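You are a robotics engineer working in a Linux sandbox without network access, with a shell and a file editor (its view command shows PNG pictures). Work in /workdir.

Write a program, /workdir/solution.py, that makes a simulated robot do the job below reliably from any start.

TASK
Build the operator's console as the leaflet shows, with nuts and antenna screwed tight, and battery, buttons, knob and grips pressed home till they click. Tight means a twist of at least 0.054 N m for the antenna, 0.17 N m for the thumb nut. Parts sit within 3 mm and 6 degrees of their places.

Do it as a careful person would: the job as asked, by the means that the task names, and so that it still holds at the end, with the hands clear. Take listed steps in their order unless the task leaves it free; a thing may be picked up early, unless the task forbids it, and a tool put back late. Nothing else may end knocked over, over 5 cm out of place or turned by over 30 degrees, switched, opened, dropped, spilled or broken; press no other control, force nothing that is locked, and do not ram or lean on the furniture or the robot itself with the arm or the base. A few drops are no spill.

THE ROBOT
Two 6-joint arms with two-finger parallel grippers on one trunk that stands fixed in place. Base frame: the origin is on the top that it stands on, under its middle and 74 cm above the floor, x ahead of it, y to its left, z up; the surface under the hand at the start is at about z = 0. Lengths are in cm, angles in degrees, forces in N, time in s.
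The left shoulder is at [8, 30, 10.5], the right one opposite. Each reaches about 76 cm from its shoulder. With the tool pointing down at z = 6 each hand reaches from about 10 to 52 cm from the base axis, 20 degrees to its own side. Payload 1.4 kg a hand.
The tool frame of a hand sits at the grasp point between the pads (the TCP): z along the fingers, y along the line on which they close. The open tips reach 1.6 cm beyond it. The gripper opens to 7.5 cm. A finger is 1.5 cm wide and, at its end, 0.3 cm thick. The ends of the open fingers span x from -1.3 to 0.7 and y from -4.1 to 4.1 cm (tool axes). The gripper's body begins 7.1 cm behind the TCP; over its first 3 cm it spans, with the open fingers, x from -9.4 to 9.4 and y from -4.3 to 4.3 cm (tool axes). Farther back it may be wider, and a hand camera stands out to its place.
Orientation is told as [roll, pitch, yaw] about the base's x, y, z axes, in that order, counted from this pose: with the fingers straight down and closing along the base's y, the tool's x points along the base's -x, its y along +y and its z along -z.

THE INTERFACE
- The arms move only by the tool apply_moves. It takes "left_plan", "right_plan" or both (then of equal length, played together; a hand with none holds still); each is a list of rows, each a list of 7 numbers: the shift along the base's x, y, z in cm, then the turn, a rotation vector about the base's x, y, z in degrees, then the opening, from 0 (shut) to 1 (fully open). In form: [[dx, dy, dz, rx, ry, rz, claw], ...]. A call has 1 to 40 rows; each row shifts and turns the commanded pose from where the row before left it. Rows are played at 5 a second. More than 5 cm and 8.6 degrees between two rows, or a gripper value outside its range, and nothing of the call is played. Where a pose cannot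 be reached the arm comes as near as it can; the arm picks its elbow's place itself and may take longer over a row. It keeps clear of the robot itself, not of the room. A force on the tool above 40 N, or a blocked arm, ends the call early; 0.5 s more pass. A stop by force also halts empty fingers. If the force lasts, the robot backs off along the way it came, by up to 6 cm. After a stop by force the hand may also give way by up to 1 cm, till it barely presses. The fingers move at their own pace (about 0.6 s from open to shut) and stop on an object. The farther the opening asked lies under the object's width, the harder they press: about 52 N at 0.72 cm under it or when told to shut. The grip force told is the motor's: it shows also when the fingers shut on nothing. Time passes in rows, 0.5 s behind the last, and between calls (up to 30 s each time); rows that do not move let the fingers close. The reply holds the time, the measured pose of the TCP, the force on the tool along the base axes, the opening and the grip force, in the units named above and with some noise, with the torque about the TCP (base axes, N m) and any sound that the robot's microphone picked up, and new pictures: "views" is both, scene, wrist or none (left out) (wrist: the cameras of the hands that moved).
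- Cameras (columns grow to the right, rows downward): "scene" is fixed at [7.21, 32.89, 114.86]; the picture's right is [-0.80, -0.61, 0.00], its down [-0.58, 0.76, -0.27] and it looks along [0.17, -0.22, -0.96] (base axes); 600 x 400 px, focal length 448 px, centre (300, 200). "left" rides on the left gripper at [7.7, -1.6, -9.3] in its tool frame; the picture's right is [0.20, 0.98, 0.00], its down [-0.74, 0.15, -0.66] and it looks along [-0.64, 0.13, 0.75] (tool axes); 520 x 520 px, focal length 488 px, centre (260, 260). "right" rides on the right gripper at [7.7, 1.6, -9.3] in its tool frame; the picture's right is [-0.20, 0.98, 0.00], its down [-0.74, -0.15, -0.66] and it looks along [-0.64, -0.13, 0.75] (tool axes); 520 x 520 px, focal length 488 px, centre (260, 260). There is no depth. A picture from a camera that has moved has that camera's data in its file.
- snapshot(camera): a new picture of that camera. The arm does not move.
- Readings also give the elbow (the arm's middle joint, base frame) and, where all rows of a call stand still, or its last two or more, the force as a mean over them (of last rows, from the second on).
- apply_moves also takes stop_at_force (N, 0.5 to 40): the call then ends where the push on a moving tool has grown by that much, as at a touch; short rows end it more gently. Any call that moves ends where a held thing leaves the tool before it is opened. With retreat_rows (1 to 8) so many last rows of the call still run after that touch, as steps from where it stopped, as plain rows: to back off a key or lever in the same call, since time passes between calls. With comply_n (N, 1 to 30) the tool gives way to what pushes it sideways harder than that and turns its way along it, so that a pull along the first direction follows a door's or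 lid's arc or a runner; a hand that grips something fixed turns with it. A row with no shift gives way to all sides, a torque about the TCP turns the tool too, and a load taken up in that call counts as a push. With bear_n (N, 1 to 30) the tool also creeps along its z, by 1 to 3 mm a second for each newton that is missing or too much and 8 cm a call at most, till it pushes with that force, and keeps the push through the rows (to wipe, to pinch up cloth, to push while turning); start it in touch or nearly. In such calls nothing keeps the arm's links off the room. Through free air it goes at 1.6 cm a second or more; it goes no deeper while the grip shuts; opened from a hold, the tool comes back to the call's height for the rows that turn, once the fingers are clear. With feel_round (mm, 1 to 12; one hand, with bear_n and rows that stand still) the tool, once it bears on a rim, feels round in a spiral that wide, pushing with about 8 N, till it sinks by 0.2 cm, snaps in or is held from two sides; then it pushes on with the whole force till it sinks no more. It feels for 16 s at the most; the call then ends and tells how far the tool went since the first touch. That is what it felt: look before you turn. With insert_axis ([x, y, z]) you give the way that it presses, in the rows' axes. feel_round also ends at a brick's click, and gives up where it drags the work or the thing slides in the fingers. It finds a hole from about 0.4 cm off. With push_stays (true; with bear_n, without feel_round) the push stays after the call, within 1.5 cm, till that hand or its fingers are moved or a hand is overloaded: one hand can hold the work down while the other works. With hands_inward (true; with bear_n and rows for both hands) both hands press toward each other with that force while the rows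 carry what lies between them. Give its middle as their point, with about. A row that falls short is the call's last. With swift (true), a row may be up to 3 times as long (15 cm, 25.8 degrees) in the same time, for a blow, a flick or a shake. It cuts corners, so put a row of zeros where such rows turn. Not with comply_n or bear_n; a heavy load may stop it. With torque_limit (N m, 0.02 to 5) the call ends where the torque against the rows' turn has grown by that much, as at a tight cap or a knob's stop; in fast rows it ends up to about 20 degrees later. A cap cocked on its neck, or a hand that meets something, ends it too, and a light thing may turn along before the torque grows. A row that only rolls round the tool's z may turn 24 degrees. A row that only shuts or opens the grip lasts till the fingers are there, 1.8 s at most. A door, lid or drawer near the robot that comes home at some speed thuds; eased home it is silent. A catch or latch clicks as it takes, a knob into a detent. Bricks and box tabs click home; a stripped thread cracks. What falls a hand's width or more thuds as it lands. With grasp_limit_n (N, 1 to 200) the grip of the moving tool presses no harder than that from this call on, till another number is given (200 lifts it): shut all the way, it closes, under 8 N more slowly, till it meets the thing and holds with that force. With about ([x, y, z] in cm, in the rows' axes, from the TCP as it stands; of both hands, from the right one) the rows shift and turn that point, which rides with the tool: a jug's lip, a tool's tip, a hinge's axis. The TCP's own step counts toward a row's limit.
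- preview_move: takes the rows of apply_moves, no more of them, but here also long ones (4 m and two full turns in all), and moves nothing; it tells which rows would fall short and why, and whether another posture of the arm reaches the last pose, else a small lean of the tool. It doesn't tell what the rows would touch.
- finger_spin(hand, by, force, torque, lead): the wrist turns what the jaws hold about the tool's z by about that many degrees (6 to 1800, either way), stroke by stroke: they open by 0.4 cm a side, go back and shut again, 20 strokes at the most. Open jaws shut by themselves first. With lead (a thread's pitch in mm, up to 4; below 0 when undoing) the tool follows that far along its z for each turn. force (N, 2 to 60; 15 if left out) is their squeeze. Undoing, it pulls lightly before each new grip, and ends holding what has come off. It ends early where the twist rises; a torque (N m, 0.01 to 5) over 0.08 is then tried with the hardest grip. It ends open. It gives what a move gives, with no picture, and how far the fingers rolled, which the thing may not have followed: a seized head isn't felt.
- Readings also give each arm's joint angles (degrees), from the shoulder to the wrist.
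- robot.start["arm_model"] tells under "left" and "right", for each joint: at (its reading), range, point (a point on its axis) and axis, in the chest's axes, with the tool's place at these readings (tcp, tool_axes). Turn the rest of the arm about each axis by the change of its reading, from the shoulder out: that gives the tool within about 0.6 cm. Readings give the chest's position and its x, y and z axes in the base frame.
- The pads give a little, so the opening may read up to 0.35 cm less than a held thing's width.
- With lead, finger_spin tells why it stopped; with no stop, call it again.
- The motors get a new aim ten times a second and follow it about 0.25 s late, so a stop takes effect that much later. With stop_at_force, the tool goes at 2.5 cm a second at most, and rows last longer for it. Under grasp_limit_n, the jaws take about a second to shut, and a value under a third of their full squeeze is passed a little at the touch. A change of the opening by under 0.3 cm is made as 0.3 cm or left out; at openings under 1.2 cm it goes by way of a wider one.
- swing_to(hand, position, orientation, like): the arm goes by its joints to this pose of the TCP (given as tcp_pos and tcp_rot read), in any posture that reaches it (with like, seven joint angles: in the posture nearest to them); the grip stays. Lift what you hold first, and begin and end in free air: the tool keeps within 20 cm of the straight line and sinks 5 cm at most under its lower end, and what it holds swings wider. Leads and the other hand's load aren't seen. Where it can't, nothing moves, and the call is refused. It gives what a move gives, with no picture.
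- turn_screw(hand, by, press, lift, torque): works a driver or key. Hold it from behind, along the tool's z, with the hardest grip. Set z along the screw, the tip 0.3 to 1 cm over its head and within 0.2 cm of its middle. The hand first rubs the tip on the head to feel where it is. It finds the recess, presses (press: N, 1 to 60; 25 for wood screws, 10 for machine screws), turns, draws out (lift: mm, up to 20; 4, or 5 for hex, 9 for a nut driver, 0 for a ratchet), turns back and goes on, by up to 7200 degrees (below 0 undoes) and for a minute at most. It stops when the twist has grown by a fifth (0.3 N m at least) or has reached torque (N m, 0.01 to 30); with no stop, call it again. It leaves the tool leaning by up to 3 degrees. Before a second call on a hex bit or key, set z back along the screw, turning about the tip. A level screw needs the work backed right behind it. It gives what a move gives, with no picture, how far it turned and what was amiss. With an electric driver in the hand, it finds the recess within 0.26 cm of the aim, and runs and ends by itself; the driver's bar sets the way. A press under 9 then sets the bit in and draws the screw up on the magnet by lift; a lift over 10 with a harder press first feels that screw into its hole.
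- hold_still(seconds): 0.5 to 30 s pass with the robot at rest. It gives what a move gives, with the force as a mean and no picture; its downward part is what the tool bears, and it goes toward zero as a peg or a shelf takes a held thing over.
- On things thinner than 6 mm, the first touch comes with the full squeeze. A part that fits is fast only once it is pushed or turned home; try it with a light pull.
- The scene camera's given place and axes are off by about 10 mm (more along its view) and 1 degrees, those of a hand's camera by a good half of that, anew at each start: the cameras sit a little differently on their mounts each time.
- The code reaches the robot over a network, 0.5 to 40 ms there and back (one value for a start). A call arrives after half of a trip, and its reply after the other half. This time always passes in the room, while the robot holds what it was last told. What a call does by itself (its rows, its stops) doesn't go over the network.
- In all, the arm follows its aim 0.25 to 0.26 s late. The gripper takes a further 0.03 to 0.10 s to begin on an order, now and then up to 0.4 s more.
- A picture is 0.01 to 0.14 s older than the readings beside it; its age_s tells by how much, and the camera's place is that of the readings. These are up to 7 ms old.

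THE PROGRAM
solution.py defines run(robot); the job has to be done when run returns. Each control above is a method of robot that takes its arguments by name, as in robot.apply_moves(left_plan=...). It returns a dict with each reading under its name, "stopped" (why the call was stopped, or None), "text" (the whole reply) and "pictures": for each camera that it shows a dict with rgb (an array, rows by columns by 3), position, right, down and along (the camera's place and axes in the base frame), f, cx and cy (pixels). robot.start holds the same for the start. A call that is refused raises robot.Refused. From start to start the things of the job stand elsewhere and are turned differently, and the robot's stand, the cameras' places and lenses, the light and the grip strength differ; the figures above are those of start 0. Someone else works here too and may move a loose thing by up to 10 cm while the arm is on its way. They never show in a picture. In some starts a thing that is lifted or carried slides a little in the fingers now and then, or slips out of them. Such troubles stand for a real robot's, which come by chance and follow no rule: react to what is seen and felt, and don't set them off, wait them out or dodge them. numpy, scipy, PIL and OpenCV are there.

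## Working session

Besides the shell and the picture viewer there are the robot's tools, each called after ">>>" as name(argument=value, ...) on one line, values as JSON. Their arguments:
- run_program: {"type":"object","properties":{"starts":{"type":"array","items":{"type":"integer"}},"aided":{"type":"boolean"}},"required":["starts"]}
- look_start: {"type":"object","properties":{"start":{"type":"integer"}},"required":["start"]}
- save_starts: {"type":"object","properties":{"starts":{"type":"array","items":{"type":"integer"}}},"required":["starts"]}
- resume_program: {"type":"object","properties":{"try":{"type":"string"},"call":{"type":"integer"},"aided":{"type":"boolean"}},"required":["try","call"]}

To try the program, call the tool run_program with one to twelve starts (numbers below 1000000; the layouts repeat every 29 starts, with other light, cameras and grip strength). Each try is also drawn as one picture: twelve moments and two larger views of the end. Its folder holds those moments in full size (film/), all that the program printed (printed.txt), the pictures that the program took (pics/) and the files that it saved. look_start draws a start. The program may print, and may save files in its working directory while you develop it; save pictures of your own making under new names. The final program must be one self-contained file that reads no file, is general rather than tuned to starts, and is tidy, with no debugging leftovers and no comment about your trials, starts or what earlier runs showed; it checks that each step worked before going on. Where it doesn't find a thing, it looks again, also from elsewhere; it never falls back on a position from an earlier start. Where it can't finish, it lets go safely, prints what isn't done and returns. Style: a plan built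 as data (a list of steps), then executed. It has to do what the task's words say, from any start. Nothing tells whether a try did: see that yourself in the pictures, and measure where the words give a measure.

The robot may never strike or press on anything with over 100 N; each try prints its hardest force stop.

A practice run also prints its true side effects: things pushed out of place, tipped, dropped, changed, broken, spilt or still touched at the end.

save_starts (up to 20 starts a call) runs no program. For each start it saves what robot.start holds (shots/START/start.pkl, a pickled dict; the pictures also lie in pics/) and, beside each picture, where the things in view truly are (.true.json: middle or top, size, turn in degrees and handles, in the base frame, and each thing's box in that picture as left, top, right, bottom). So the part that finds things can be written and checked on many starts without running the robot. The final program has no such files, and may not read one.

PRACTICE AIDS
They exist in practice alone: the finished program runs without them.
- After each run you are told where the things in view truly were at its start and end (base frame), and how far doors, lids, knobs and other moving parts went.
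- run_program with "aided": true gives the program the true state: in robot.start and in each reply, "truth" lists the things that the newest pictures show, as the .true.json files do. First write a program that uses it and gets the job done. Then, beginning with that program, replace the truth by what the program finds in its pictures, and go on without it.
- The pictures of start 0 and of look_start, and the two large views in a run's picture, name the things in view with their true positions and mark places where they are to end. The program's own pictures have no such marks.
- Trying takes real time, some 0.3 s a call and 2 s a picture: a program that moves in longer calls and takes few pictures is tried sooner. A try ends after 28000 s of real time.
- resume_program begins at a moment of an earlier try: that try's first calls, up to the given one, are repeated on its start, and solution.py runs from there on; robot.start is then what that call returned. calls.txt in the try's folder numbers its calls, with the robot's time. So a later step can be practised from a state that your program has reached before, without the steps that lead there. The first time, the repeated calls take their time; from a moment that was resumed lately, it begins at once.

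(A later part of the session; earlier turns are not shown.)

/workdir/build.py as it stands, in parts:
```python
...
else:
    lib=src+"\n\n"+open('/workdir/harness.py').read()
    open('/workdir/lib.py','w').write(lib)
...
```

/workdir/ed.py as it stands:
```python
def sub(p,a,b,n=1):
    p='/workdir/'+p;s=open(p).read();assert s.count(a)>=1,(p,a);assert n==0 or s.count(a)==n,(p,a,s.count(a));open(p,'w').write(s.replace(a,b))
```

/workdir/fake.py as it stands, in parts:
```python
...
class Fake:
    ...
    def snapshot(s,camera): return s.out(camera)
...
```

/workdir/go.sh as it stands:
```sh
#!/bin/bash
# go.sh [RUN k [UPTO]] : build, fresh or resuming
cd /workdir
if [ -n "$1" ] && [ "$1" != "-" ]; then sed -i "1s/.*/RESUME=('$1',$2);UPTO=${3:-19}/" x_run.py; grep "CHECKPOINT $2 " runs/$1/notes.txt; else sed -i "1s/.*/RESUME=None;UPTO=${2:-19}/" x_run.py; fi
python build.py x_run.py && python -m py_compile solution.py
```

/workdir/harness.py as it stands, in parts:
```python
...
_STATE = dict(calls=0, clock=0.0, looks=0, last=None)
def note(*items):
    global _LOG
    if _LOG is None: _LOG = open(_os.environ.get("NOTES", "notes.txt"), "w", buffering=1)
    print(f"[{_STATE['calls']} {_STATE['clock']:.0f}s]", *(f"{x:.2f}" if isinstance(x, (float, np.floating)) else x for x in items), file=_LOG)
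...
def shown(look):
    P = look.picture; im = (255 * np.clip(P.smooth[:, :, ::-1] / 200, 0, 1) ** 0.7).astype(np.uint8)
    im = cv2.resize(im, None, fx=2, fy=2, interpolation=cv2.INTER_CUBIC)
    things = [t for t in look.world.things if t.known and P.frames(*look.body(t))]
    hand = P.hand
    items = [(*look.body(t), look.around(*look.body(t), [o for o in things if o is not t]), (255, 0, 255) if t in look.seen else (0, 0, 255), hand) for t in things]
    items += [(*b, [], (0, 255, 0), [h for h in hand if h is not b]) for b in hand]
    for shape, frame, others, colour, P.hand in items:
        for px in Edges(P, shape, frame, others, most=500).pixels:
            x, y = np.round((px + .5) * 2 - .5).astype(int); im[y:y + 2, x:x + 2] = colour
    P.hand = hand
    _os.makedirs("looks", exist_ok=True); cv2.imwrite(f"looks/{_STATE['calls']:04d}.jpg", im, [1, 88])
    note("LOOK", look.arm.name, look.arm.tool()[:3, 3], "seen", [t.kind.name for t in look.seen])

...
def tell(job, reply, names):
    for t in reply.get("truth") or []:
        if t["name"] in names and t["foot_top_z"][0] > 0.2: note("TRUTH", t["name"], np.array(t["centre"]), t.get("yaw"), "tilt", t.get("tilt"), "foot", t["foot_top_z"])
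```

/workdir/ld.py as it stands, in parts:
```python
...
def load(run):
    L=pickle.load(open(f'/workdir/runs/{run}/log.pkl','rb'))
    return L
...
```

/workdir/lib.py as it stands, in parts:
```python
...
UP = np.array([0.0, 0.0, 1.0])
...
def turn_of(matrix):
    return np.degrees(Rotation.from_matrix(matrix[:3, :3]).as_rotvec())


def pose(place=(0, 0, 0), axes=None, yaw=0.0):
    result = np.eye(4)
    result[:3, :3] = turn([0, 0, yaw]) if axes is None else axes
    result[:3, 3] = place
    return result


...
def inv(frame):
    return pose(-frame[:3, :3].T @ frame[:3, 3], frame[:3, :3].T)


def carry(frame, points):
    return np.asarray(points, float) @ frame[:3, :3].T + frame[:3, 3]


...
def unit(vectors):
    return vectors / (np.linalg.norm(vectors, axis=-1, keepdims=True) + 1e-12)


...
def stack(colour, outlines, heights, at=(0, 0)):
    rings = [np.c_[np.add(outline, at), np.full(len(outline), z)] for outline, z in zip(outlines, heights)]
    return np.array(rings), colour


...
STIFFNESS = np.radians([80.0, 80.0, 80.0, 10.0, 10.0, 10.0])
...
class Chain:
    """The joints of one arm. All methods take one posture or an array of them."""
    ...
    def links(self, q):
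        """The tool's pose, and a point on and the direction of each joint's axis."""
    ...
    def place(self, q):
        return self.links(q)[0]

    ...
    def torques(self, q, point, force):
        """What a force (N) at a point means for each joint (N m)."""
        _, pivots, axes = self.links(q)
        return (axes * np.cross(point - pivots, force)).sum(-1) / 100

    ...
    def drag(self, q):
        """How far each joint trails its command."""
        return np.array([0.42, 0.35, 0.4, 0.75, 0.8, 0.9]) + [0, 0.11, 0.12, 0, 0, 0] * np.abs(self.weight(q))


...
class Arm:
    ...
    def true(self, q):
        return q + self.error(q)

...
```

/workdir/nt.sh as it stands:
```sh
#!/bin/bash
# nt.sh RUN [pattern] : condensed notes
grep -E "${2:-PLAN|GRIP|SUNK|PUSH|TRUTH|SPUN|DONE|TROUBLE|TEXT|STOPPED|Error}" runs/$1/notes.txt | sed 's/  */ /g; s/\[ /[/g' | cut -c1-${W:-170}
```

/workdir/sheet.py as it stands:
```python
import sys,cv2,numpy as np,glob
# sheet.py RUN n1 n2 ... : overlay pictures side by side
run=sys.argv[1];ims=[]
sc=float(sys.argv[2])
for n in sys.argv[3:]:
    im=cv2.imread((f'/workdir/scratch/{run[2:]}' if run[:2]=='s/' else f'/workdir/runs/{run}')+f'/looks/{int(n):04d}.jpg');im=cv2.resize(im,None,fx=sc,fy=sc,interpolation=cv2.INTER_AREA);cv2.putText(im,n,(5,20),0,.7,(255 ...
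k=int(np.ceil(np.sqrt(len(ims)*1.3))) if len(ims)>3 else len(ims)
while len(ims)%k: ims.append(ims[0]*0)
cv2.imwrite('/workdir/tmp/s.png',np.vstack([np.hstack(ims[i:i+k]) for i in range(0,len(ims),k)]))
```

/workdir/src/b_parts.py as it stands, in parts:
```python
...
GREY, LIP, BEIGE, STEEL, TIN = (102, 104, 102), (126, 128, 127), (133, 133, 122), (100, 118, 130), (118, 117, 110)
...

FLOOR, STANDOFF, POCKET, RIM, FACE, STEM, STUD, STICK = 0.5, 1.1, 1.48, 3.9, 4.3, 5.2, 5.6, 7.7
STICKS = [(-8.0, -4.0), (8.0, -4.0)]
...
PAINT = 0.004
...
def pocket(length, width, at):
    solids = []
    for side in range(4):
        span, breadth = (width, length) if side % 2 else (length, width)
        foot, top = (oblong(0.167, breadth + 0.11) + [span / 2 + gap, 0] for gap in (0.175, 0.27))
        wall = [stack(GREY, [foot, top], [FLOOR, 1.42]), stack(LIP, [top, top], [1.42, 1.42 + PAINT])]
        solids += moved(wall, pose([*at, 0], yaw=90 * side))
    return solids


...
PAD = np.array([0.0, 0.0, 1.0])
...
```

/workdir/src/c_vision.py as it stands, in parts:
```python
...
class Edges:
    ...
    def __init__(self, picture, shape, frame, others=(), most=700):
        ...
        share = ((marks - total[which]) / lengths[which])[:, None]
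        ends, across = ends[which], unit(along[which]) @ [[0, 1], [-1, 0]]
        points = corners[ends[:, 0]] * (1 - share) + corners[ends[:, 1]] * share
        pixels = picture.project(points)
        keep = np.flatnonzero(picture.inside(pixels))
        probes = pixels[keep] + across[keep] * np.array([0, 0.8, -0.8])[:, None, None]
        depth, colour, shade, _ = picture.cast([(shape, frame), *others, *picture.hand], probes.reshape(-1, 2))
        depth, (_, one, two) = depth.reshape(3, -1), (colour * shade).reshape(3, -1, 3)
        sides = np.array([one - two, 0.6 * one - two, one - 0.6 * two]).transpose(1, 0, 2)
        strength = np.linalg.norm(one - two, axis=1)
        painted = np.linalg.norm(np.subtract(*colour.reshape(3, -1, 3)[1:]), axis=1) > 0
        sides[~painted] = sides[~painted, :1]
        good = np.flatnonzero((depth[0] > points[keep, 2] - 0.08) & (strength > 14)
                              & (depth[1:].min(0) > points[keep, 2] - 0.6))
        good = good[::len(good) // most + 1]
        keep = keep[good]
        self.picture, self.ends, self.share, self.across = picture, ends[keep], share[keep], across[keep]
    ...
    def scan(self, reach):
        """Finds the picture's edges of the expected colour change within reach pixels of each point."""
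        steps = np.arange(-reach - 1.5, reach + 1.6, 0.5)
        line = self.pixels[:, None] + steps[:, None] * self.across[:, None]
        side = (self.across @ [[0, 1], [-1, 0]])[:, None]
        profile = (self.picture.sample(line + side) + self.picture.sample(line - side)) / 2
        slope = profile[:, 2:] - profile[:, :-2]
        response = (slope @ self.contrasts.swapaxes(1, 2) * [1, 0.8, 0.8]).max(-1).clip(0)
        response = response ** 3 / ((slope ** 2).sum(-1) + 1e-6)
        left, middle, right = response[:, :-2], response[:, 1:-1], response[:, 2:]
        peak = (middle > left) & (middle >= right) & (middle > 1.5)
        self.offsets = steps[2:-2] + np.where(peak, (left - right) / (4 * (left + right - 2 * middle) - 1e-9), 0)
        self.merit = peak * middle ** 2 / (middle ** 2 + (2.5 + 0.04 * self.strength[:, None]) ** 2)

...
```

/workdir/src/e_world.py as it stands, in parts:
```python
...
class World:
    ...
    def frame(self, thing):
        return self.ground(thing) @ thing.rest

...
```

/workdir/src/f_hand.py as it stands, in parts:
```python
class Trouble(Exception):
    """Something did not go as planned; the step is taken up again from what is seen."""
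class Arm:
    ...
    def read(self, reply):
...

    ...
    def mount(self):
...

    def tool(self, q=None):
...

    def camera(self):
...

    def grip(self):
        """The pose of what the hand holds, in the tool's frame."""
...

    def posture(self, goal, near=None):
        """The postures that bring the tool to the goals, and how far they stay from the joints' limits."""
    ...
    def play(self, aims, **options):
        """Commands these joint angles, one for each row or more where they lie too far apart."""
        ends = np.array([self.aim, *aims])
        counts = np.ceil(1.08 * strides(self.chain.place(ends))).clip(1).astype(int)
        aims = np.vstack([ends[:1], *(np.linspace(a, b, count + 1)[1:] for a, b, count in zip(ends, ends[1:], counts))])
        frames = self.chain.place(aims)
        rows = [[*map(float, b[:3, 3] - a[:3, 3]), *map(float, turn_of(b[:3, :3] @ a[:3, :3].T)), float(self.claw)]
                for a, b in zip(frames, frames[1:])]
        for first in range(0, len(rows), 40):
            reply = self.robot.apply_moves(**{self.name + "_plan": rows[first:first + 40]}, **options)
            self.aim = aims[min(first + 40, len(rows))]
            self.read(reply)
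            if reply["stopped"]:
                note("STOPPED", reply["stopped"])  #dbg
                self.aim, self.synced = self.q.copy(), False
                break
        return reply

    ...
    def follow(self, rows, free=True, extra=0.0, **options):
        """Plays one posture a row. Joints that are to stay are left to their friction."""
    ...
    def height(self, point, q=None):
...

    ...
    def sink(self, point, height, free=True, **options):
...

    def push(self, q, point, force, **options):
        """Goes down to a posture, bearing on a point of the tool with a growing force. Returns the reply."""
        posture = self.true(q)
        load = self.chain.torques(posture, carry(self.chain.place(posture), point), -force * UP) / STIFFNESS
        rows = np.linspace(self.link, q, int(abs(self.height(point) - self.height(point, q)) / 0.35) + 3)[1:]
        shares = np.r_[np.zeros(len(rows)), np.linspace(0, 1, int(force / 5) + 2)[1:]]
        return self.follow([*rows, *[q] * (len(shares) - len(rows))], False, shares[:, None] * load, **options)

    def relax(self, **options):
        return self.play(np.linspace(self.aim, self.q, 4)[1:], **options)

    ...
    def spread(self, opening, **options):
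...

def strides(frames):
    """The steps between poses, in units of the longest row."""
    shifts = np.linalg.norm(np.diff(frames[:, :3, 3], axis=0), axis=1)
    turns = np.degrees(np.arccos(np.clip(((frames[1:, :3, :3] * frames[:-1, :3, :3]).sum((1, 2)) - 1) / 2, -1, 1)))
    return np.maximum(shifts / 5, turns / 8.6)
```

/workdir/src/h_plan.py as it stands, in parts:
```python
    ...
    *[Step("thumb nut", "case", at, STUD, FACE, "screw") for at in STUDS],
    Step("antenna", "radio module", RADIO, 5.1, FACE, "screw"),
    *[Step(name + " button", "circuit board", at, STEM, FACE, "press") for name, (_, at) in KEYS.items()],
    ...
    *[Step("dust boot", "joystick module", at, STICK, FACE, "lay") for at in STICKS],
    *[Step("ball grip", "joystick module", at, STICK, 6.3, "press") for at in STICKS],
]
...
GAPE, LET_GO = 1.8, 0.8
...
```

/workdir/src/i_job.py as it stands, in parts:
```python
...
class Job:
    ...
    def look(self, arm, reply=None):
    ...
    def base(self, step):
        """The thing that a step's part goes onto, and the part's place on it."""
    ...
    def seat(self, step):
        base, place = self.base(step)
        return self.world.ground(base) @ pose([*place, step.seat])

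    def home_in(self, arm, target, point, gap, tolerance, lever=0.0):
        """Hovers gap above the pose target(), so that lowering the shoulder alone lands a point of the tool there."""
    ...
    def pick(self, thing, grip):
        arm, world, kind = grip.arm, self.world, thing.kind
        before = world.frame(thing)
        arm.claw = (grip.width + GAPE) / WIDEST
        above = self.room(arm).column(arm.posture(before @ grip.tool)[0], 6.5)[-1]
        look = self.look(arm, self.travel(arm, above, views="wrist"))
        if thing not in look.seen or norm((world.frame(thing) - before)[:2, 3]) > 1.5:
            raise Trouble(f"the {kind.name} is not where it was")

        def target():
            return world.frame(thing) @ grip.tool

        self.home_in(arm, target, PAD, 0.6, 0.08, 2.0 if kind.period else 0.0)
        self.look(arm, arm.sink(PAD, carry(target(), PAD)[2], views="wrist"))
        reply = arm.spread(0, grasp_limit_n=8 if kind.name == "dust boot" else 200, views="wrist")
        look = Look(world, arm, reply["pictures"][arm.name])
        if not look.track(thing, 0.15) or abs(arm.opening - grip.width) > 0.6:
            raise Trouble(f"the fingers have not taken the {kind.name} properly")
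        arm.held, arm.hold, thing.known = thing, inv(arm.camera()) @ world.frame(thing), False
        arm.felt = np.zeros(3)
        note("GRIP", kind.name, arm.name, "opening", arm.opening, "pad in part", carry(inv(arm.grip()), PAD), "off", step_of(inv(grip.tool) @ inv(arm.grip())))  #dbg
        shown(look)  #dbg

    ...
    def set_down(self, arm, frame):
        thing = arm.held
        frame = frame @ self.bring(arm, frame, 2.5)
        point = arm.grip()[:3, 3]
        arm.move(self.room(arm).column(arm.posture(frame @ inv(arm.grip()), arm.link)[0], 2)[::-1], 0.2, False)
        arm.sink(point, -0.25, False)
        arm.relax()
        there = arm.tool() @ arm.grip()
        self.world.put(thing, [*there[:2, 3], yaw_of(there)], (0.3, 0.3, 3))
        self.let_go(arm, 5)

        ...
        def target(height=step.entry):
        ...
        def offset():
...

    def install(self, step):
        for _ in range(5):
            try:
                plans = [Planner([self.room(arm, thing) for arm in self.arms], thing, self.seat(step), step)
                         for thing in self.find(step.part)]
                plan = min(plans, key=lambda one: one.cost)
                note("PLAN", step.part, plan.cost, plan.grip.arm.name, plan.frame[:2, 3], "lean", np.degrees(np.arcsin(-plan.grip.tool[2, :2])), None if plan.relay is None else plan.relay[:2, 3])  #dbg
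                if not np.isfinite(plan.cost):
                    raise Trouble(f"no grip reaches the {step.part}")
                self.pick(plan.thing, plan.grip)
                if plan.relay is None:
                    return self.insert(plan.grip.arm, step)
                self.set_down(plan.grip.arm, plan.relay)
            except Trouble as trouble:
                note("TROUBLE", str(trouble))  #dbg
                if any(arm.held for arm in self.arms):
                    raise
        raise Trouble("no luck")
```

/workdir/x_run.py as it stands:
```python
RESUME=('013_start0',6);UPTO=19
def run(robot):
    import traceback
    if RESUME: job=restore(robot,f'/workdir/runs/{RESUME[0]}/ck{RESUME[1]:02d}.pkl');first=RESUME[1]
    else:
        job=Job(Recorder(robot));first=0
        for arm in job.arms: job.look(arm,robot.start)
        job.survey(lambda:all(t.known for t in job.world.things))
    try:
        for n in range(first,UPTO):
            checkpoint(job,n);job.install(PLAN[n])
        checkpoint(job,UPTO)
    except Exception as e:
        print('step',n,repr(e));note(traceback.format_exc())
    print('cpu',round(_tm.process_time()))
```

```bash
cd /workdir && sed -n '/^\[255 /,/^\[283 /p' runs/014_start0/notes.txt | grep -E "home|held|track (case|face|radio|circ)" | sed 's/  */ /g; s/\[ /[/g' | cut -c1-140 | head -32; grep -E "^\[43[89] " runs/014_start0/notes.txt | grep -E "held|green" | cut -c1-150; python sheet.py 014_start0 0.5 204 210 243 283 438 439; python -c "
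import pickle;print(pickle.load(open('shots/0/start.pkl','rb'))['arm_model']['left']['range'])"
```

```text
[255 557s] held 1 edges 0.64 like 0.53 surprise 0.26 drift 0.64 [0.01 -0. -0.01 0.2 -0.31 0.01]
[255 557s] track case 0.00 edges 0.93 like 0.71 surprise 4.18 share 0.06 bare 0.00 [0.06 -0.05 -0.05] True
[255 557s] track face panel 0.00 edges 0.79 like 0.80 surprise 11.13 share 0.65 bare 0.00 [-0.03 0.05 -0.04] True
[255 557s] track circuit board 0.00 edges 0.73 like 0.61 surprise 4.44 share 0.02 bare 0.00 [0.01 -0.02 -0.05] True
[255 557s] home 6.86 over 2.07 turn [0.25 0.87 0.92]
[257 559s] held 1 edges 0.58 like 0.58 surprise 0.24 drift 0.76 [0.03 0.01 0.01 0.28 -0.41 0.01]
[257 559s] track case 0.00 edges 0.63 like 0.87 surprise 3.41 share 0.07 bare 0.00 [-0.02 0.09 0.01] True
[257 559s] track face panel 0.00 edges 0.82 like 0.82 surprise 19.68 share 0.62 bare 0.00 [-0.11 0.05 0.01] True
[257 559s] track circuit board 0.00 edges 0.72 like 0.61 surprise 2.08 share 0.03 bare 0.00 [0.01 -0.01 -0.03] True
[257 559s] home 2.85 over 0.18 turn [-0.18 0.98 -0.3 ]
[265 569s] held 1 edges 0.63 like 0.57 surprise 0.36 drift 0.44 [0.02 -0. -0.01 0.07 -0.39 0.01]
[265 569s] track case 0.00 edges 0.99 like 0.88 surprise 2.13 share 0.08 bare 0.00 [0.04 -0.1 -0.03] True
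[265 569s] track face panel 0.00 edges 0.86 like 0.80 surprise 8.02 share 0.59 bare 0.00 [-0.03 0.06 0.05] True
[265 569s] track circuit board 0.00 edges 0.76 like 0.47 surprise 2.18 share 0.02 bare 0.00 [0.03 -0. -0.01] True
[265 569s] home 3.54 over 0.06 turn [-0.59 2.36 -0.09]
[270 575s] held 1 edges 0.71 like 0.55 surprise 0.52 drift 0.63 [0.03 0.01 0.03 0.02 -0.38 0. ]
[270 575s] track case 0.00 edges 0.94 like 0.89 surprise 1.57 share 0.08 bare 0.00 [0.04 -0.06 -0.04] True
[270 575s] track face panel 0.00 edges 0.84 like 0.80 surprise 6.00 share 0.62 bare 0.00 [-0. 0.05 0.06] True
[270 575s] track circuit board 0.00 edges 0.77 like 0.59 surprise 2.44 share 0.02 bare 0.00 [0.04 0. 0. ] True
[270 575s] home 0.75 over 0.91 turn [-1.05 1.68 -0.13]
[277 585s] held 1 edges 0.61 like 0.55 surprise 0.22 drift 0.73 [0.03 0.02 0.01 0.25 -0.47 0. ]
[277 585s] track case 0.00 edges 0.93 like 0.89 surprise 2.43 share 0.08 bare 0.04 [0.02 -0.06 -0.04] True
[277 585s] track face panel 0.00 edges 0.84 like 0.79 surprise 5.30 share 0.60 bare 0.00 [0.01 0.06 0.07] True
[277 585s] track circuit board 0.00 edges 0.78 like 0.48 surprise 1.77 share 0.03 bare 0.00 [0.03 0. 0. ] True
[277 585s] home 2.91 over 0.13 turn [-1.43 2.18 0.09]
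[281 589s] held 1 edges 0.66 like 0.57 surprise 0.50 drift 0.75 [0.03 0.01 0.01 0.12 -0.6 0. ]
[281 589s] track case 0.00 edges 0.88 like 0.88 surprise 4.48 share 0.07 bare 0.00 [-0.04 -0.03 -0.06] True
[281 589s] track face panel 0.00 edges 0.85 like 0.81 surprise 3.18 share 0.61 bare 0.00 [-0.01 0.03 0.03] True
[281 589s] track circuit board 0.00 edges 0.77 like 0.57 surprise 3.40 share 0.02 bare 0.00 [0.02 -0.01 -0.02] True
[281 589s] home 0.25 over 0.68 turn [-0.82 1.78 -0.1 ]
[438 822s]   track green button 0.15 edges 0.77 like 0.43 surprise 6.37 share 0.79 bare 0.06 [ 0.25 -0.25 -0.1 ] True
[438 822s] GRIP green button right opening 1.64 pad in part [0.07 0.03 0.74] off [-0.07 -0.03  0.26 -0.45 -0.09  0.28]
[438 822s] LOOK right [ 45.43 -41.57   1.74] seen ['green button']
[439 828s]   held 1 edges 0.20 like 0.37 surprise 0.78 drift 0.72 [-0.03 -0.03  0.08  0.66 -0.55 -0.02]
[439 828s]   held 4 edges 0.23 like 0.44 surprise 15.85 drift 27.88 [-0.06 -0.13 -1.14  0.93 -2.78  0.03]
[[-148.0, 173.0], [-88.0, 118.0], [0.0, 0.0], [2.0, 175.0], [-88.0, 88.0], [2.0, 178.0], [-118.0, 118.0]]
```

View /workdir/tmp/s.png

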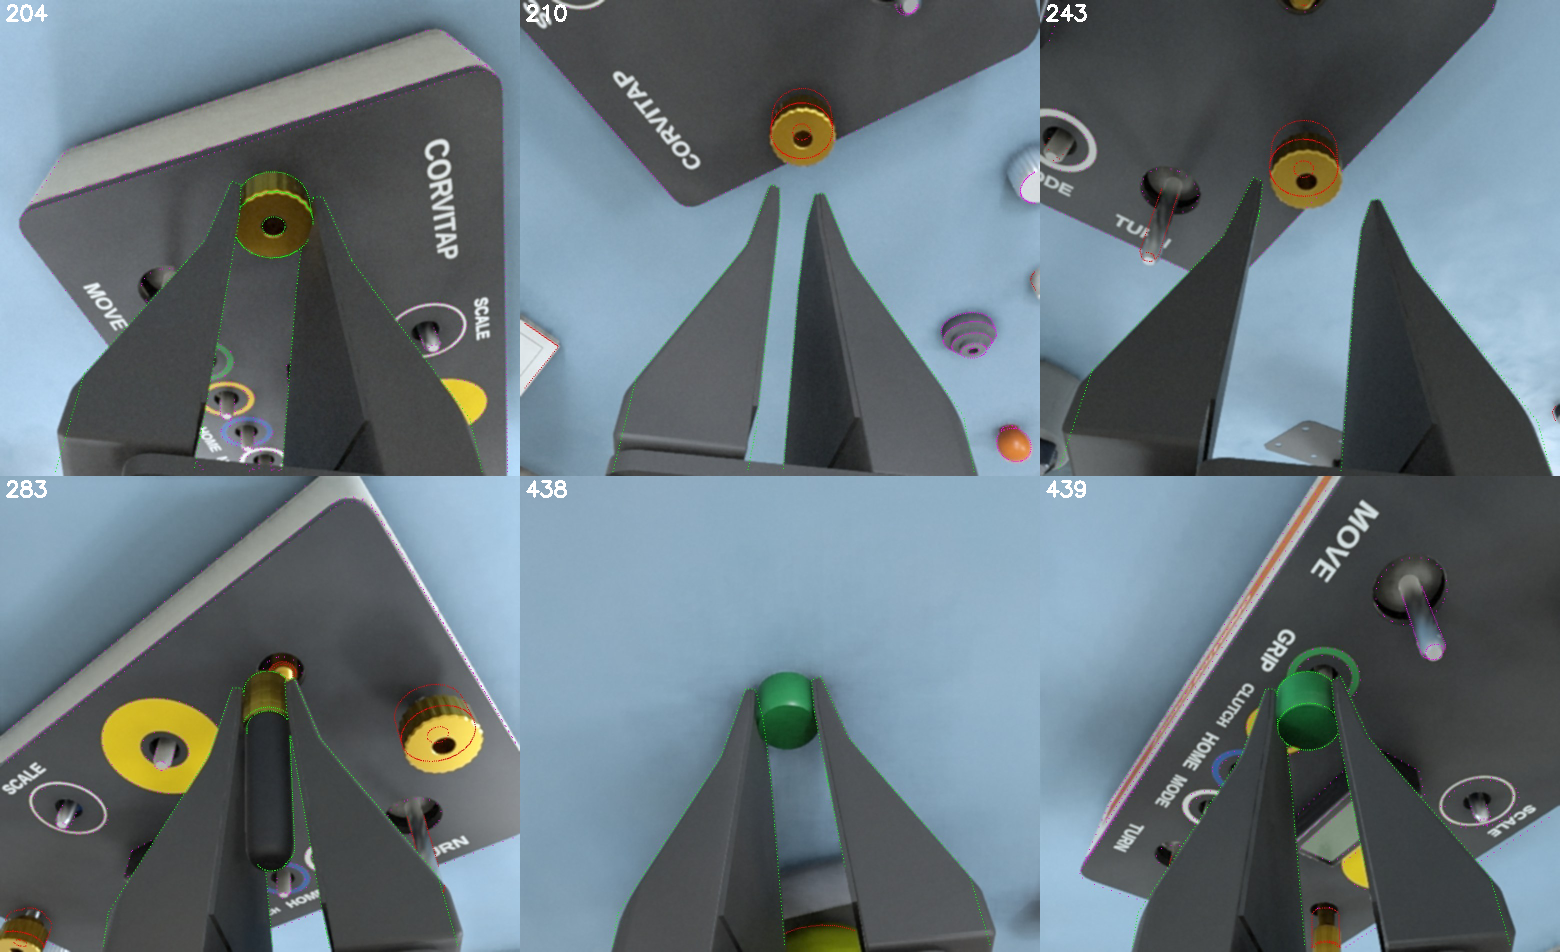

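```bash
cd /workdir && grep -E "^\[(280|281|282|283|318|319|320|359|360|361|381|382|383) " runs/014_start0/notes.txt | grep -E "late|trim|home|SUNK|held" | sed 's/  */ /g; s/\[ /[/g' | cut -c1-130; python - <<'E'
import pickle,glob,json
seen={}
for f in glob.glob('/workdir/shots/*/pics/*.true.json'):
    d=json.load(open(f));d=d if isinstance(d,list) else d.get('things',d)
    for t in d: seen.setdefault(t['name'],t['size'])
print({k:v for k,v in seen.items() if k in('console case','dial knob','stop button')}, list(seen))
E
```

```text
[280 589s] late [0. -0. 0. -0.25 0.05 0. ] way [0 0 0 1 -1 0]
[280 589s] trim [-0.01 0.24 0. ]
[281 589s] held 1 edges 0.66 like 0.57 surprise 0.50 drift 0.75 [0.03 0.01 0.01 0.12 -0.6 0. ]
[281 589s] home 0.25 over 0.68 turn [-0.82 1.78 -0.1 ]
[282 591s] late [0. 0.9 -0. 0. 0. 0. ] way [0 1 0 0 0 0]
[283 593s] late [0. 1.29 0.45 -0. 0.13 0. ] way [-1 1 -1 -1 -1 -1]
[283 593s] held 1 edges 0.60 like 0.61 surprise 0.34 drift 0.83 [0.03 0.02 0.02 0.22 -0.54 -0. ]
[283 593s] SUNK antenna below entry -0.02 [-0.41 0.33 0.82 1.95 0.63 0.3 ]
[318 638s] held 1 edges 0.63 like 0.56 surprise 0.98 drift 0.95 [0.03 0.01 0.01 -0.04 -0.63 0.01]
[318 638s] home 0.12 over 0.55 turn [-1.41 2.33 -0.17]
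[319 639s] late [-0. 0.88 -0. 0. -0. -0. ] way [0 1 0 0 0 0]
[320 641s] late [0. 1.36 0.68 -0.3 0.24 0. ] way [-1 1 -1 1 -1 -1]
[320 641s] held 1 edges 0.59 like 0.55 surprise 1.04 drift 1.01 [0.03 0.01 0.01 -0.09 -0.6 0.01]
[320 641s] SUNK antenna below entry 0.04 [-0.11 -0.36 0.76 0.57 -0.07 0.39]
[359 690s] held 1 edges 0.60 like 0.57 surprise 0.12 drift 0.42 [-0. -0.01 -0.01 -0.21 0.1 0. ]
[360 691s] late [0. 0. -0. 0. 0. -0.] way [0 1 0 0 0 0]
[361 692s] late [0. 1.53 0.93 0.1 0.79 0. ] way [-1 1 -1 1 -1 -1]
[361 692s] held 1 edges 0.61 like 0.55 surprise 0.35 drift 0.53 [-0. -0.01 -0.01 -0.27 0.07 0. ]
[361 692s] SUNK antenna below entry 0.03 [0.25 -0.14 0.79 1.06 -0.5 0.05]
[381 717s] held 1 edges 0.67 like 0.58 surprise 1.27 drift 0.76 [0. -0.02 0. -0.48 0.06 0. ]
[381 717s] home 0.13 over 0.87 turn [-1.88 1.8 0.02]
[382 719s] late [-0. 0.87 -0. 0. 0. -0. ] way [0 1 0 0 0 0]
[383 720s] late [0. 1.08 0.92 0.25 -0. -0. ] way [-1 1 -1 1 -1 -1]
[383 720s] held 1 edges 0.54 like 0.51 surprise 0.25 drift 0.87 [0.02 0. -0. 0.29 -0.68 -0. ]
[383 720s] SUNK antenna below entry 0.41 [-0.1 -0.16 0.39 0.46 0.53 0.31]
{'dial knob': [2.2, 2.2, 1.8]} ['circuit board', 'face panel', 'radio module', 'joystick module', 'dust boot', 'battery', 'antenna', 'ball grip', 'thumb nut', 'yellow button', 'blue button', 'white button', 'green button', 'dial knob']
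```

```bash
cd /workdir && python - <<'E'
from ed import sub
import re
sub('src/b_parts.py',"FLOOR, STANDOFF, POCKET, RIM, FACE, STEM, STUD, STICK = 0.5, 1.1, 1.48, 3.9, 4.3, 5.2, 5.6, 7.7","FLOOR, STANDOFF, POCKET, RIM, FACE, STEM, STUD, STICK = 0.7, 1.2, 1.5, 4.0, 4.4, 5.3, 5.5, 7.9")
sub('src/b_parts.py',"[FLOOR, 1.42]), stack(LIP, [top, top], [1.42, 1.42 + PAINT])","[FLOOR, POCKET]), stack(LIP, [top, top], [POCKET, POCKET + PAINT])")
sub('src/h_plan.py',"RADIO, 5.1, FACE","RADIO, STEM, FACE")
sub('src/h_plan.py',"STICK, 6.3,","STICK, 6.5,")
sub('src/c_vision.py',"np.array([one - two, 0.6 * one - two, one - 0.6 * two])","np.array([one - two, 0.6 * one - two, one - 0.6 * two, 0.33 * one - two, one - 0.33 * two])")
sub('src/c_vision.py',"* [1, 0.8, 0.8])","* [1, 0.8, 0.8, 0.7, 0.7])")
s=open('src/f_hand.py').read()
a=s.index("    def push(");b=s.index("    def relax(")
s=s[:a]+'''    def settle(self, point, height, **options):
        """Lowers a point of the tool to a height in free air, again where the shoulder stuck or overshot."""
        aim = height
        for _ in range(4):
            reply = self.sink(point, aim, **options)
            error = self.height(point) - height
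            note("   settle", error)  #dbg
            if abs(error) < 0.18:
                break
            aim -= 0.6 * error
            if error < 0:
                self.sink(point, height + 1)
        return reply

    def push(self, point, depth, force, **options):
        """Goes straight down by depth and then bears on a point of the tool with a growing force."""
        q = self.posture(pose(-depth * UP) @ self.tool(), self.link)[0]
        load = self.chain.torques(self.true(q), carry(self.chain.place(self.true(q)), point), -force * UP) / STIFFNESS
        load += np.clip(q - self.link + load, -1, 1) * self.chain.drag(q)
        if depth > 0.5:
            self.follow(np.linspace(self.link, q, int(depth / 0.35) + 3)[1:], False)
        return self.play(np.linspace(self.aim, q + load, int(force / 6) + 3)[1:], **options)

    def roll(self, angle, **options):
        """Turns the last joint alone, slowly at the end, and returns by how much it has stayed behind."""
        way = np.sign(angle - self.aim[5])
        aims = np.tile(self.aim, (4, 1))
        aims[:, 5] = angle - way * np.array([14, 6, 2.5, 0])
        self.play(aims, **options)
        return way * (self.aim[5] - self.q[5])

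'''+s[b:]
s=s.replace("""        counts = np.ceil(1.08 * strides(self.chain.place(ends))).clip(1).astype(int)
""","""        rolls = np.where(np.diff(ends[:, :5], axis=0).any(1), 1, 0.37)
        counts = np.ceil(1.08 * rolls * strides(self.chain.place(ends), np.abs(np.diff(ends[:, 5])))).clip(1).astype(int)
""")
s=s.replace('def strides(frames):','def strides(frames, rolls=0.0):').replace("np.maximum(shifts / 5, turns / 8.6)","np.maximum(shifts / 5, np.maximum(turns, rolls) / 8.6)")
open('src/f_hand.py','w').write(s)

s=open('src/i_job.py').read()
s=s.replace('arm.sink(PAD, carry(target(), PAD)[2], views="wrist")','arm.settle(PAD, carry(target(), PAD)[2], views="wrist")')
a=s.index("        point = arm.grip()[:3, 3]\n        for attempt");b=s.index("        base, place = self.base(step)\n        world.put")
s=s[:a]+'''        def touch(aside, tolerance):
            """Comes down on the entry and tells how far under it the part seems to have got."""
            point = arm.grip()[:3, 3]
            self.home_in(arm, lambda: target() @ pose(aside), point, 0.6, tolerance, lever)
            self.look(arm, arm.sink(point, step.entry - 0.9, False, views="wrist"))
            note("SUNK", step.part, aside, "below entry", step.entry - arm.height(point), offset())  #dbg
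            tell(self, arm.reply, [step.part])  #dbg
            return step.entry - arm.height(point)

        def back_off(under):
            ray = unit(arm.hold[:3, 3])
            arm.felt += ray * under / (arm.camera()[2, :3] @ ray)
            arm.sink(arm.grip()[:3, 3], step.entry + 0.7)

        least = 0.55 * min(depth, 0.9)
        if step.entry > RIM and step.action != "lay":
            back_off(touch([0, 0.55, 0], 0.12))
            least = 0.2
        for attempt in range(5):
            under = touch([0, 0, 0], 0.05)
            if under > least:
                break
            back_off(under)
            least = 0.2
        else:
            raise Trouble("it does not go in")
        point = arm.grip()[:3, 3]
        if step.action == "screw":
            self.screw(arm, step, point)
        else:
            for force in (8, 14, 20, 26, 32) if step.action == "press" else (3,):
                reply = arm.push(point, max(arm.height(point) - step.seat, 0) if step.action == "lay" else 0.2, force)
                note("PUSH", force, offset(), reply[arm.name + "_force"])  #dbg
                tell(self, reply, [step.part])  #dbg
                if "snap" in reply["text"] or "click" in reply["text"]:
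                    break
        self.look(arm, arm.relax(views="wrist"))
        note("RELAXED", offset())  #dbg
'''+s[b:]
s=s.replace("    def install(self",'''    def screw(self, arm, step, point):
        way = -np.sign(arm.chain.links(arm.q)[2][5, 2])
        width, end = arm.opening, arm.chain.range[5, 1] - 8
        for stroke in range(14):
            lag = arm.roll(way * end) if way * (way * end - arm.aim[5]) > 30 else 0
            note("SPUN", stroke, "lag", lag, arm.reply[arm.name + "_torque"], arm.reply[arm.name + "_gripper_force"], "height", arm.height(point), carry(inv(self.seat(step)) @ arm.tool(), point)[:2])  #dbg
            if not stroke:
                arm.relax()
            self.look(arm)
            tell(self, self.robot.snapshot(camera=arm.name), [step.part])  #dbg
            held, arm.held = arm.held, None
            arm.spread(width + LET_GO)
            free = arm.roll(-way * end)
            note("SPUN back", free)  #dbg
            arm.spread(0, grasp_limit_n=8 if stroke < 11 else 8 + 4 * (stroke - 10))
            arm.held = held

    def install(self''')
s=s.replace("arm.sink(point, -0.25, False)","arm.sink(point, -0.4, False)")
open('src/i_job.py','w').write(s)
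sub('harness.py','''    note("LOOK",''','''    if _STATE.get("dump") is None: _STATE["dump"] = open("looks.pkl", "wb")
    w, a = look.world, look.arm
    _pk.dump(dict(call=_STATE["calls"], arm=a.name, camera=a.camera(), mount=a.mount(), opening=a.opening, gain=a.gain, held=a.held and (a.held.kind.name, a.hold, a.felt),
                  things=[(t.kind.name, w.frame(t), t in look.seen, t.step and t.step.place) for t in w.things if t.known]), _STATE["dump"]); _STATE["dump"].flush()
    note("LOOK",''')
E
./go.sh - 19; cd scratch && OMP_NUM_THREADS=1 timeout 300 python ../fake.py ../x_run.py 0 2>&1 | tail -3
```

```text
    exec(open('/workdir/'+sys.argv[1]).read());run(Fake(int(sys.argv[2])))
         ~~~~^^^^^^^^^^^^^^^^^^^^^^^^^
FileNotFoundError: [Errno 2] No such file or directory: '/workdir/../x_run.py'
```

>>> run_program(starts=[0,1], aided=true)

```text
start 0: the program ran to its end; ended at 373 s after 239 calls; force stops 0; side effects: console nut1 is still touched; picture: runs/015_start0/film.png
truly, at the start (base frame, cm): circuit board middle [48.1, -9.4, 2.1], turned -73.0 degrees; face panel middle [47.7, 41.0, 1.0], turned -90.0 degrees; radio module middle [17.2, -5.1, 2.3], turned 30.0 degrees; joystick module middle [48.4, 11.2, 3.6], turned 26.0 degrees; dust boot middle [30.9, 40.1, 1.0], turned 146.0 degrees; joystick module middle [26.7, -15.0, 3.6], turned -139.0 degrees; dust boot middle [24.0, -35.3, 1.0], turned -17.0 degrees; battery middle [45.8, 3.3, 1.2], turned 7.0 degrees; antenna middle [39.6, -35.9, 3.1], turned -120.0 degrees; ball grip middle [31.5, 55.7, 1.4], turned -33.0 degrees; thumb nut middle [13.8, 39.5, 0.8], turned -20.0 degrees; ball grip middle [18.8, -29.1, 1.4], turned -98.0 degrees; thumb nut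 middle [15.3, 4.2, 0.8], turned -105.0 degrees; green button middle [45.6, -41.1, 0.7], turned -24.0 degrees; yellow button middle [15.1, 34.9, 0.7], turned -12.0 degrees; blue button middle [53.6, 8.9, 0.7], turned 172.0 degrees
truly, at the end (base frame, cm): circuit board middle [31.5, 8.0, 3.3], turned -90.0 degrees; face panel middle [31.5, 7.9, 5.0], turned -90.0 degrees; joystick module middle [27.5, 16.0, 4.3], turned 0.0 degrees; dust boot middle [30.9, 40.1, 1.0], turned 146.0 degrees; joystick module middle [27.5, 0.0, 4.3], turned 90.0 degrees; dust boot middle [24.0, -35.3, 1.0], turned -17.0 degrees; antenna middle [39.6, -35.9, 3.1], turned -120.0 degrees; ball grip middle [31.5, 55.7, 1.4], turned -33.0 degrees; thumb nut middle [13.8, 39.5, 0.8], turned -20.0 degrees; ball grip middle [18.8, -29.1, 1.4], turned -98.0 degrees; thumb nut middle [32.1, 18.8, 5.7], turned 48.0 degrees; green button middle [45.6, -41.1, 0.7], turned -24.0 degrees; yellow button middle [15.1, 34.9, 0.7], turned -12.0 degrees; blue button middle [53.6, 8.9, 0.7], turned 172.0 degrees; white button middle [25.3, 37.3, 0.7], turned -151.0 degrees; stop button middle [37.9, -26.2, 1.2], turned 1.0 degrees
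step 6 Refused('row 1 steps farther than a row can; nothing moved')
cpu 42

start 1: the program ran to its end; ended at 374 s after 231 calls; force stops 0; side effects: console nut1 is still touched; picture: runs/015_start1/film.png
truly, at the start (base frame, cm): circuit board middle [33.3, -39.6, 2.1], turned -67.0 degrees; face panel middle [44.3, 20.6, 1.0], turned -85.0 degrees; radio module middle [43.6, -11.7, 2.3], turned -140.0 degrees; joystick module middle [31.0, 15.0, 3.6], turned 50.0 degrees; dust boot middle [14.8, -17.2, 1.0], turned -149.0 degrees; joystick module middle [12.3, -10.6, 3.6], turned -162.0 degrees; dust boot middle [50.7, -18.8, 1.0], turned 156.0 degrees; battery middle [19.3, 14.8, 1.2], turned 48.0 degrees; antenna middle [50.6, -42.2, 3.1], turned -110.0 degrees; ball grip middle [14.3, 26.8, 1.4], turned -102.0 degrees; thumb nut middle [32.1, 30.8, 0.8], turned -39.0 degrees; ball grip middle [35.3, -56.2, 1.4], turned 130.0 degrees; thumb nut middle [12.5, -48.7, 0.8], turned -42.0 degrees; green button middle [51.7, -61.2, 0.7], turned -153.0 degrees; yellow button middle [31.0, 20.3, 0.7], turned 178.0 degrees; blue button middle [19.6, -43.3, 0.7], turned -123.0 degrees
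truly, at the end (base frame, cm): circuit board middle [31.5, -12.0, 3.3], turned -90.0 degrees; face panel middle [31.5, -12.0, 5.0], turned -90.0 degrees; joystick module middle [27.5, -4.0, 4.3], turned 0.0 degrees; dust boot middle [14.8, -17.2, 1.0], turned -149.0 degrees; joystick module middle [27.5, -20.0, 4.3], turned -180.0 degrees; dust boot middle [50.7, -18.8, 1.0], turned 156.0 degrees; antenna middle [50.6, -42.2, 3.1], turned -110.0 degrees; ball grip middle [14.3, 26.8, 1.4], turned -102.0 degrees; thumb nut middle [32.1, 30.8, 0.8], turned -39.0 degrees; ball grip middle [35.3, -56.2, 1.4], turned 130.0 degrees; thumb nut middle [32.0, -1.1, 7.9], turned -178.0 degrees; green button middle [51.7, -61.2, 0.7], turned -153.0 degrees; yellow button middle [31.0, 20.3, 0.7], turned 178.0 degrees; blue button middle [19.6, -43.3, 0.7], turned -123.0 degrees; white button middle [29.3, 3.8, 0.7], turned -96.0 degrees; dial knob middle [25.8, 21.8, 0.9], turned -163.0 degrees
step 6 Trouble('the part has moved in the fingers')
cpu 41
```

```bash
cd /workdir && W=150 ./nt.sh 015_start0 "GRIP|SUNK|PUSH|TROUBLE|TEXT|STOPPED|settle|CHECKPOINT 6|TRUTH thumb"; echo; W=150 ./nt.sh 015_start1 "GRIP|SUNK|PUSH|TROUBLE|TEXT|STOPPED|settle|CHECKPOINT 6|TRUTH thumb"; grep -B3 TROUBLE runs/015_start1/notes.txt | cut -c1-150
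```

```text
[36 82s] settle -0.32
[38 85s] settle -0.50
[40 88s] settle 0.13
[41 90s] GRIP joystick module left opening 3.30 pad in part [-0.16 -0.01 2.07] off [0.15 -0.01 -0.22 -0.01 0.47 0.75]
[50 101s] SUNK joystick module [0, 0, 0] below entry 0.86 [-0.01 0.08 -0.07 0.62 2.07 0.33]
[51 102s] PUSH 3 [0.06 0.03 -0.13 0.47 1.82 0.33] [-1.8, 1.5, 3.7]
[62 119s] settle 0.11
[63 120s] GRIP joystick module right opening 3.30 pad in part [-0.01 -0.01 1.98] off [-0. 0.01 -0.13 -0.28 0.38 -0.37]
[78 141s] SUNK joystick module [0, 0, 0] below entry 0.55 [0.01 0.11 0.26 -0.6 -0.42 -0.28]
[79 142s] PUSH 3 [0.03 0.21 -0.21 -0.55 -0.7 -0.31] [0.5, 0.6, 6.1]
[86 154s] settle 0.12
[87 156s] GRIP radio module right opening 3.51 pad in part [0.01 0.15 1.82] off [-0.14 -0.01 -0.02 0.09 -0.46 -0.14]
[100 174s] SUNK radio module [0, 0, 0] below entry 0.51 [0.04 0.09 0.29 -0.21 -0.42 0.56]
[101 175s] PUSH 3 [-0.04 0.18 -0.06 -0.05 -0.28 0.57] [3.2, 1.3, 9.9]
[115 196s] settle -0.51
[117 200s] settle -0.02
[118 201s] GRIP battery left opening 2.71 pad in part [0.22 0.01 1.89] off [-0.21 0.01 -0.01 0.21 -0.67 -0.3 ]
[138 232s] SUNK battery [0, 0, 0] below entry 0.27 [-0.07 -0.14 0.54 -0.34 0.04 0.01]
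[145 241s] SUNK battery [0, 0, 0] below entry 0.65 [-0. -0.03 0.15 -0.83 -0.24 -0.11]
[146 242s] PUSH 8 [0.06 -0.02 0.01 -0.77 -0.42 -0.12] [0.0, -0.6, 14.8]
[147 244s] TEXT apply_moves ['heard: snap']
[147 244s] PUSH 14 [0.09 -0.03 -0.11 -0.77 -0.52 -0.13] [-1.3, 0.1, 19.9]
[159 261s] settle 0.33
[160 262s] settle 0.07
[161 263s] GRIP circuit board right opening 2.31 pad in part [0.03 0.03 1.42] off [-0.05 -0.03 -0.16 -0.06 0.01 0.25]
[179 290s] SUNK circuit board [0, 0, 0] below entry 0.90 [0. 0.02 0.3 -0.05 -0.84 -0.18]
[180 291s] PUSH 3 [0.05 -0.01 0.03 -0.26 -1.13 -0.18] [-1.9, -2.6, 5.9]
[188 308s] settle -0.14
[189 309s] GRIP face panel left opening 2.37 pad in part [-0.12 0.02 1.11] off [0.12 0.02 0.19 -0.08 -0.13 -0.33]
[209 331s] SUNK face panel [0, 0, 0] below entry 1.11 [-0. -0.06 0.39 -1.11 1.05 -0.13]
[210 332s] PUSH 3 [0.09 -0.02 0. -0.94 0.71 -0.13] [-1.6, -1.7, 7.3]
[213 335s] CHECKPOINT 6 call 213
[219 343s] settle 0.11
[220 344s] GRIP thumb nut left opening 2.06 pad in part [-0.06 -0.06 1.13] off [-0.08 0.02 -0.08 -0.03 -0.54 -0.84]
[228 359s] SUNK thumb nut [0, 0.55, 0] below entry 0.15 [0.16 -0.48 0.94 0.27 -0.25 -0.57]
[228 359s] TRUTH thumb nut [31.8 19.3 6.1] 47.00 tilt 1 foot [5.3, 6.9]
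[238 373s] SUNK thumb nut [0, 0, 0] below entry 0.33 [0.1 0.12 0.77 1.37 -0.79 -0.65]
[238 373s] TRUTH thumb nut [32.1 18.8 5.7] 48.00 tilt 0 foot [5.0, 6.5]

[32 77s] settle 0.01
[33 78s] GRIP joystick module left opening 3.29 pad in part [0.01 -0.06 1.9 ] off [0.06 -0. -0.05 0.54 -0.2 0.49]
[48 99s] SUNK joystick module [0, 0, 0] below entry 0.48 [-0.06 0.09 0.31 -0.24 0.54 0.43]
[49 101s] PUSH 3 [-0.06 0.19 -0.24 -0.14 0.74 0.43] [1.1, -0.5, 7.7]
[69 141s] settle -0.06
[70 142s] GRIP joystick module right opening 3.29 pad in part [0. 0.01 1.83] off [0. 0.02 0.02 0.29 -0.12 -0.24]
[83 160s] SUNK joystick module [0, 0, 0] below entry 0.85 [0.09 -0. -0.17 -0.48 1.23 -0.31]
[84 162s] PUSH 3 [0.19 0.01 -0.16 -0.48 1.04 -0.31] [0.2, -0.1, 4.8]
[91 172s] settle -0.09
[92 173s] GRIP radio module right opening 3.49 pad in part [-0. -0.08 1.7 ] off [-0.08 -0. 0.1 0.1 -0.22 0.74]
[101 187s] SUNK radio module [0, 0, 0] below entry 0.78 [-0.02 0. 0.02 0.42 0.42 -0.26]
[102 188s] PUSH 3 [0.02 -0.13 0. 0.15 0.33 -0.29] [-1.1, -0.3, 3.0]
[113 204s] settle 0.02
[114 206s] GRIP battery left opening 2.72 pad in part [-0.03 -0. 1.86] off [0.03 0.01 -0.01 0.47 -0.28 0.24]
[127 225s] SUNK battery [0, 0, 0] below entry 0.85 [0.14 0. -0.05 -0.18 0.66 0.62]
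[128 226s] PUSH 8 [0.19 -0.03 -0.26 -0.33 0.58 0.62] [1.3, -1.6, 15.3]
[129 227s] TEXT apply_moves ['heard: snap']
[129 227s] PUSH 14 [0.22 -0.05 -0.46 -0.43 0.58 0.61] [-0.2, 0.3, 18.2]
[137 241s] settle -0.17
[138 242s] GRIP circuit board right opening 2.30 pad in part [-0.01 0.07 1.09] off [-0.07 0. 0.16 -0.19 0.01 0.13]
[144 252s] SUNK circuit board [0, 0, 0] below entry 0.48 [0.01 -0.03 0.72 -0.92 -0.27 -0.5 ]
[161 273s] SUNK circuit board [0, 0, 0] below entry -0.16 [0. 0.07 1.36 -0.05 0.04 -0.15]
[170 284s] SUNK circuit board [0, 0, 0] below entry 0.69 [-0.02 -0.21 0.51 -1.92 -0.36 -0.19]
[172 286s] PUSH 3 [-0.09 -0.11 0.35 -1.68 -0.17 -0.19] [0.7, 0.1, 9.4]
[185 305s] settle -0.12
[186 307s] GRIP face panel left opening 2.38 pad in part [-0.12 0.01 1.2 ] off [0.13 0.01 0.06 -0.17 0.78 -0.41]
[220 350s] SUNK face panel [0, 0, 0] below entry 1.46 [-0.03 0.01 0.06 -0.5 0.19 0.28]
[221 352s] PUSH 3 [-0.05 -0.02 -0.03 -0.47 0.36 0.25] [-1.7, 2.6, 4.8]
[224 356s] CHECKPOINT 6 call 224
[229 366s] settle 0.04
[230 367s] GRIP thumb nut right opening 2.05 pad in part [0.11 -0.13 1.03] off [-0.17 -0.01 0.02 0.28 -0.27 -0.58]
[231 374s] TROUBLE the part has moved in the fingers
[231 374s]  blob 170 [-3.46  7.22] [('dial knob', '0.25 0.44 0.92'), ('white button', '0.09 0.40 0.99')]
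[231 374s]  blob 150 [ 7.17 20.94] [('dust boot', '0.46 0.76 0.13'), ('antenna', '0.00 0.00 0.08')]
[231 374s] LOOK right [30.39 -1.51  9.18] seen ['face panel', 'joystick module', 'yellow button']
[231 374s] TROUBLE the part has moved in the fingers
```

```bash
cd /workdir && grep -h " held" runs/015_start1/notes.txt | tail -2 | cut -c1-150; python - <<'E'
import pickle,numpy as np
exec(open('/workdir/lib.py').read())
s=pickle.load(open('/workdir/shots/0/start.pkl','rb'))
c=Chain(s['arm_model']['left'],np.array(s['chest position']))
q=np.array([10,20,80,70,90,-50.]);a=c.place(q);q[5]+=23;b=c.place(q)
print(b[:3,3]-a[:3,3], np.degrees(np.arccos(abs(unit(turn_of(b[:3,:3]@a[:3,:3].T))@a[:3,2]))), c.axes[5], c.tool[:3,2])
E
python sheet.py 015_start1 0.6 230 231
```

```text
[231 374s]   held 1 edges 0.71 like 0.14 surprise 1.71 drift 0.83 [ 0.05 -0.08 -0.07 -1.44 -1.29 -0.02]
[231 374s]   held 4 edges 0.71 like 0.13 surprise 0.57 drift 0.95 [ 0.06 -0.11 -0.1  -1.78 -1.36 -0.09]
[-1.3  -1.17 -0.19] 0.0018316272495376336 [0.01 0.01 1.  ] [-0.01 -0.01 -1.  ]
```

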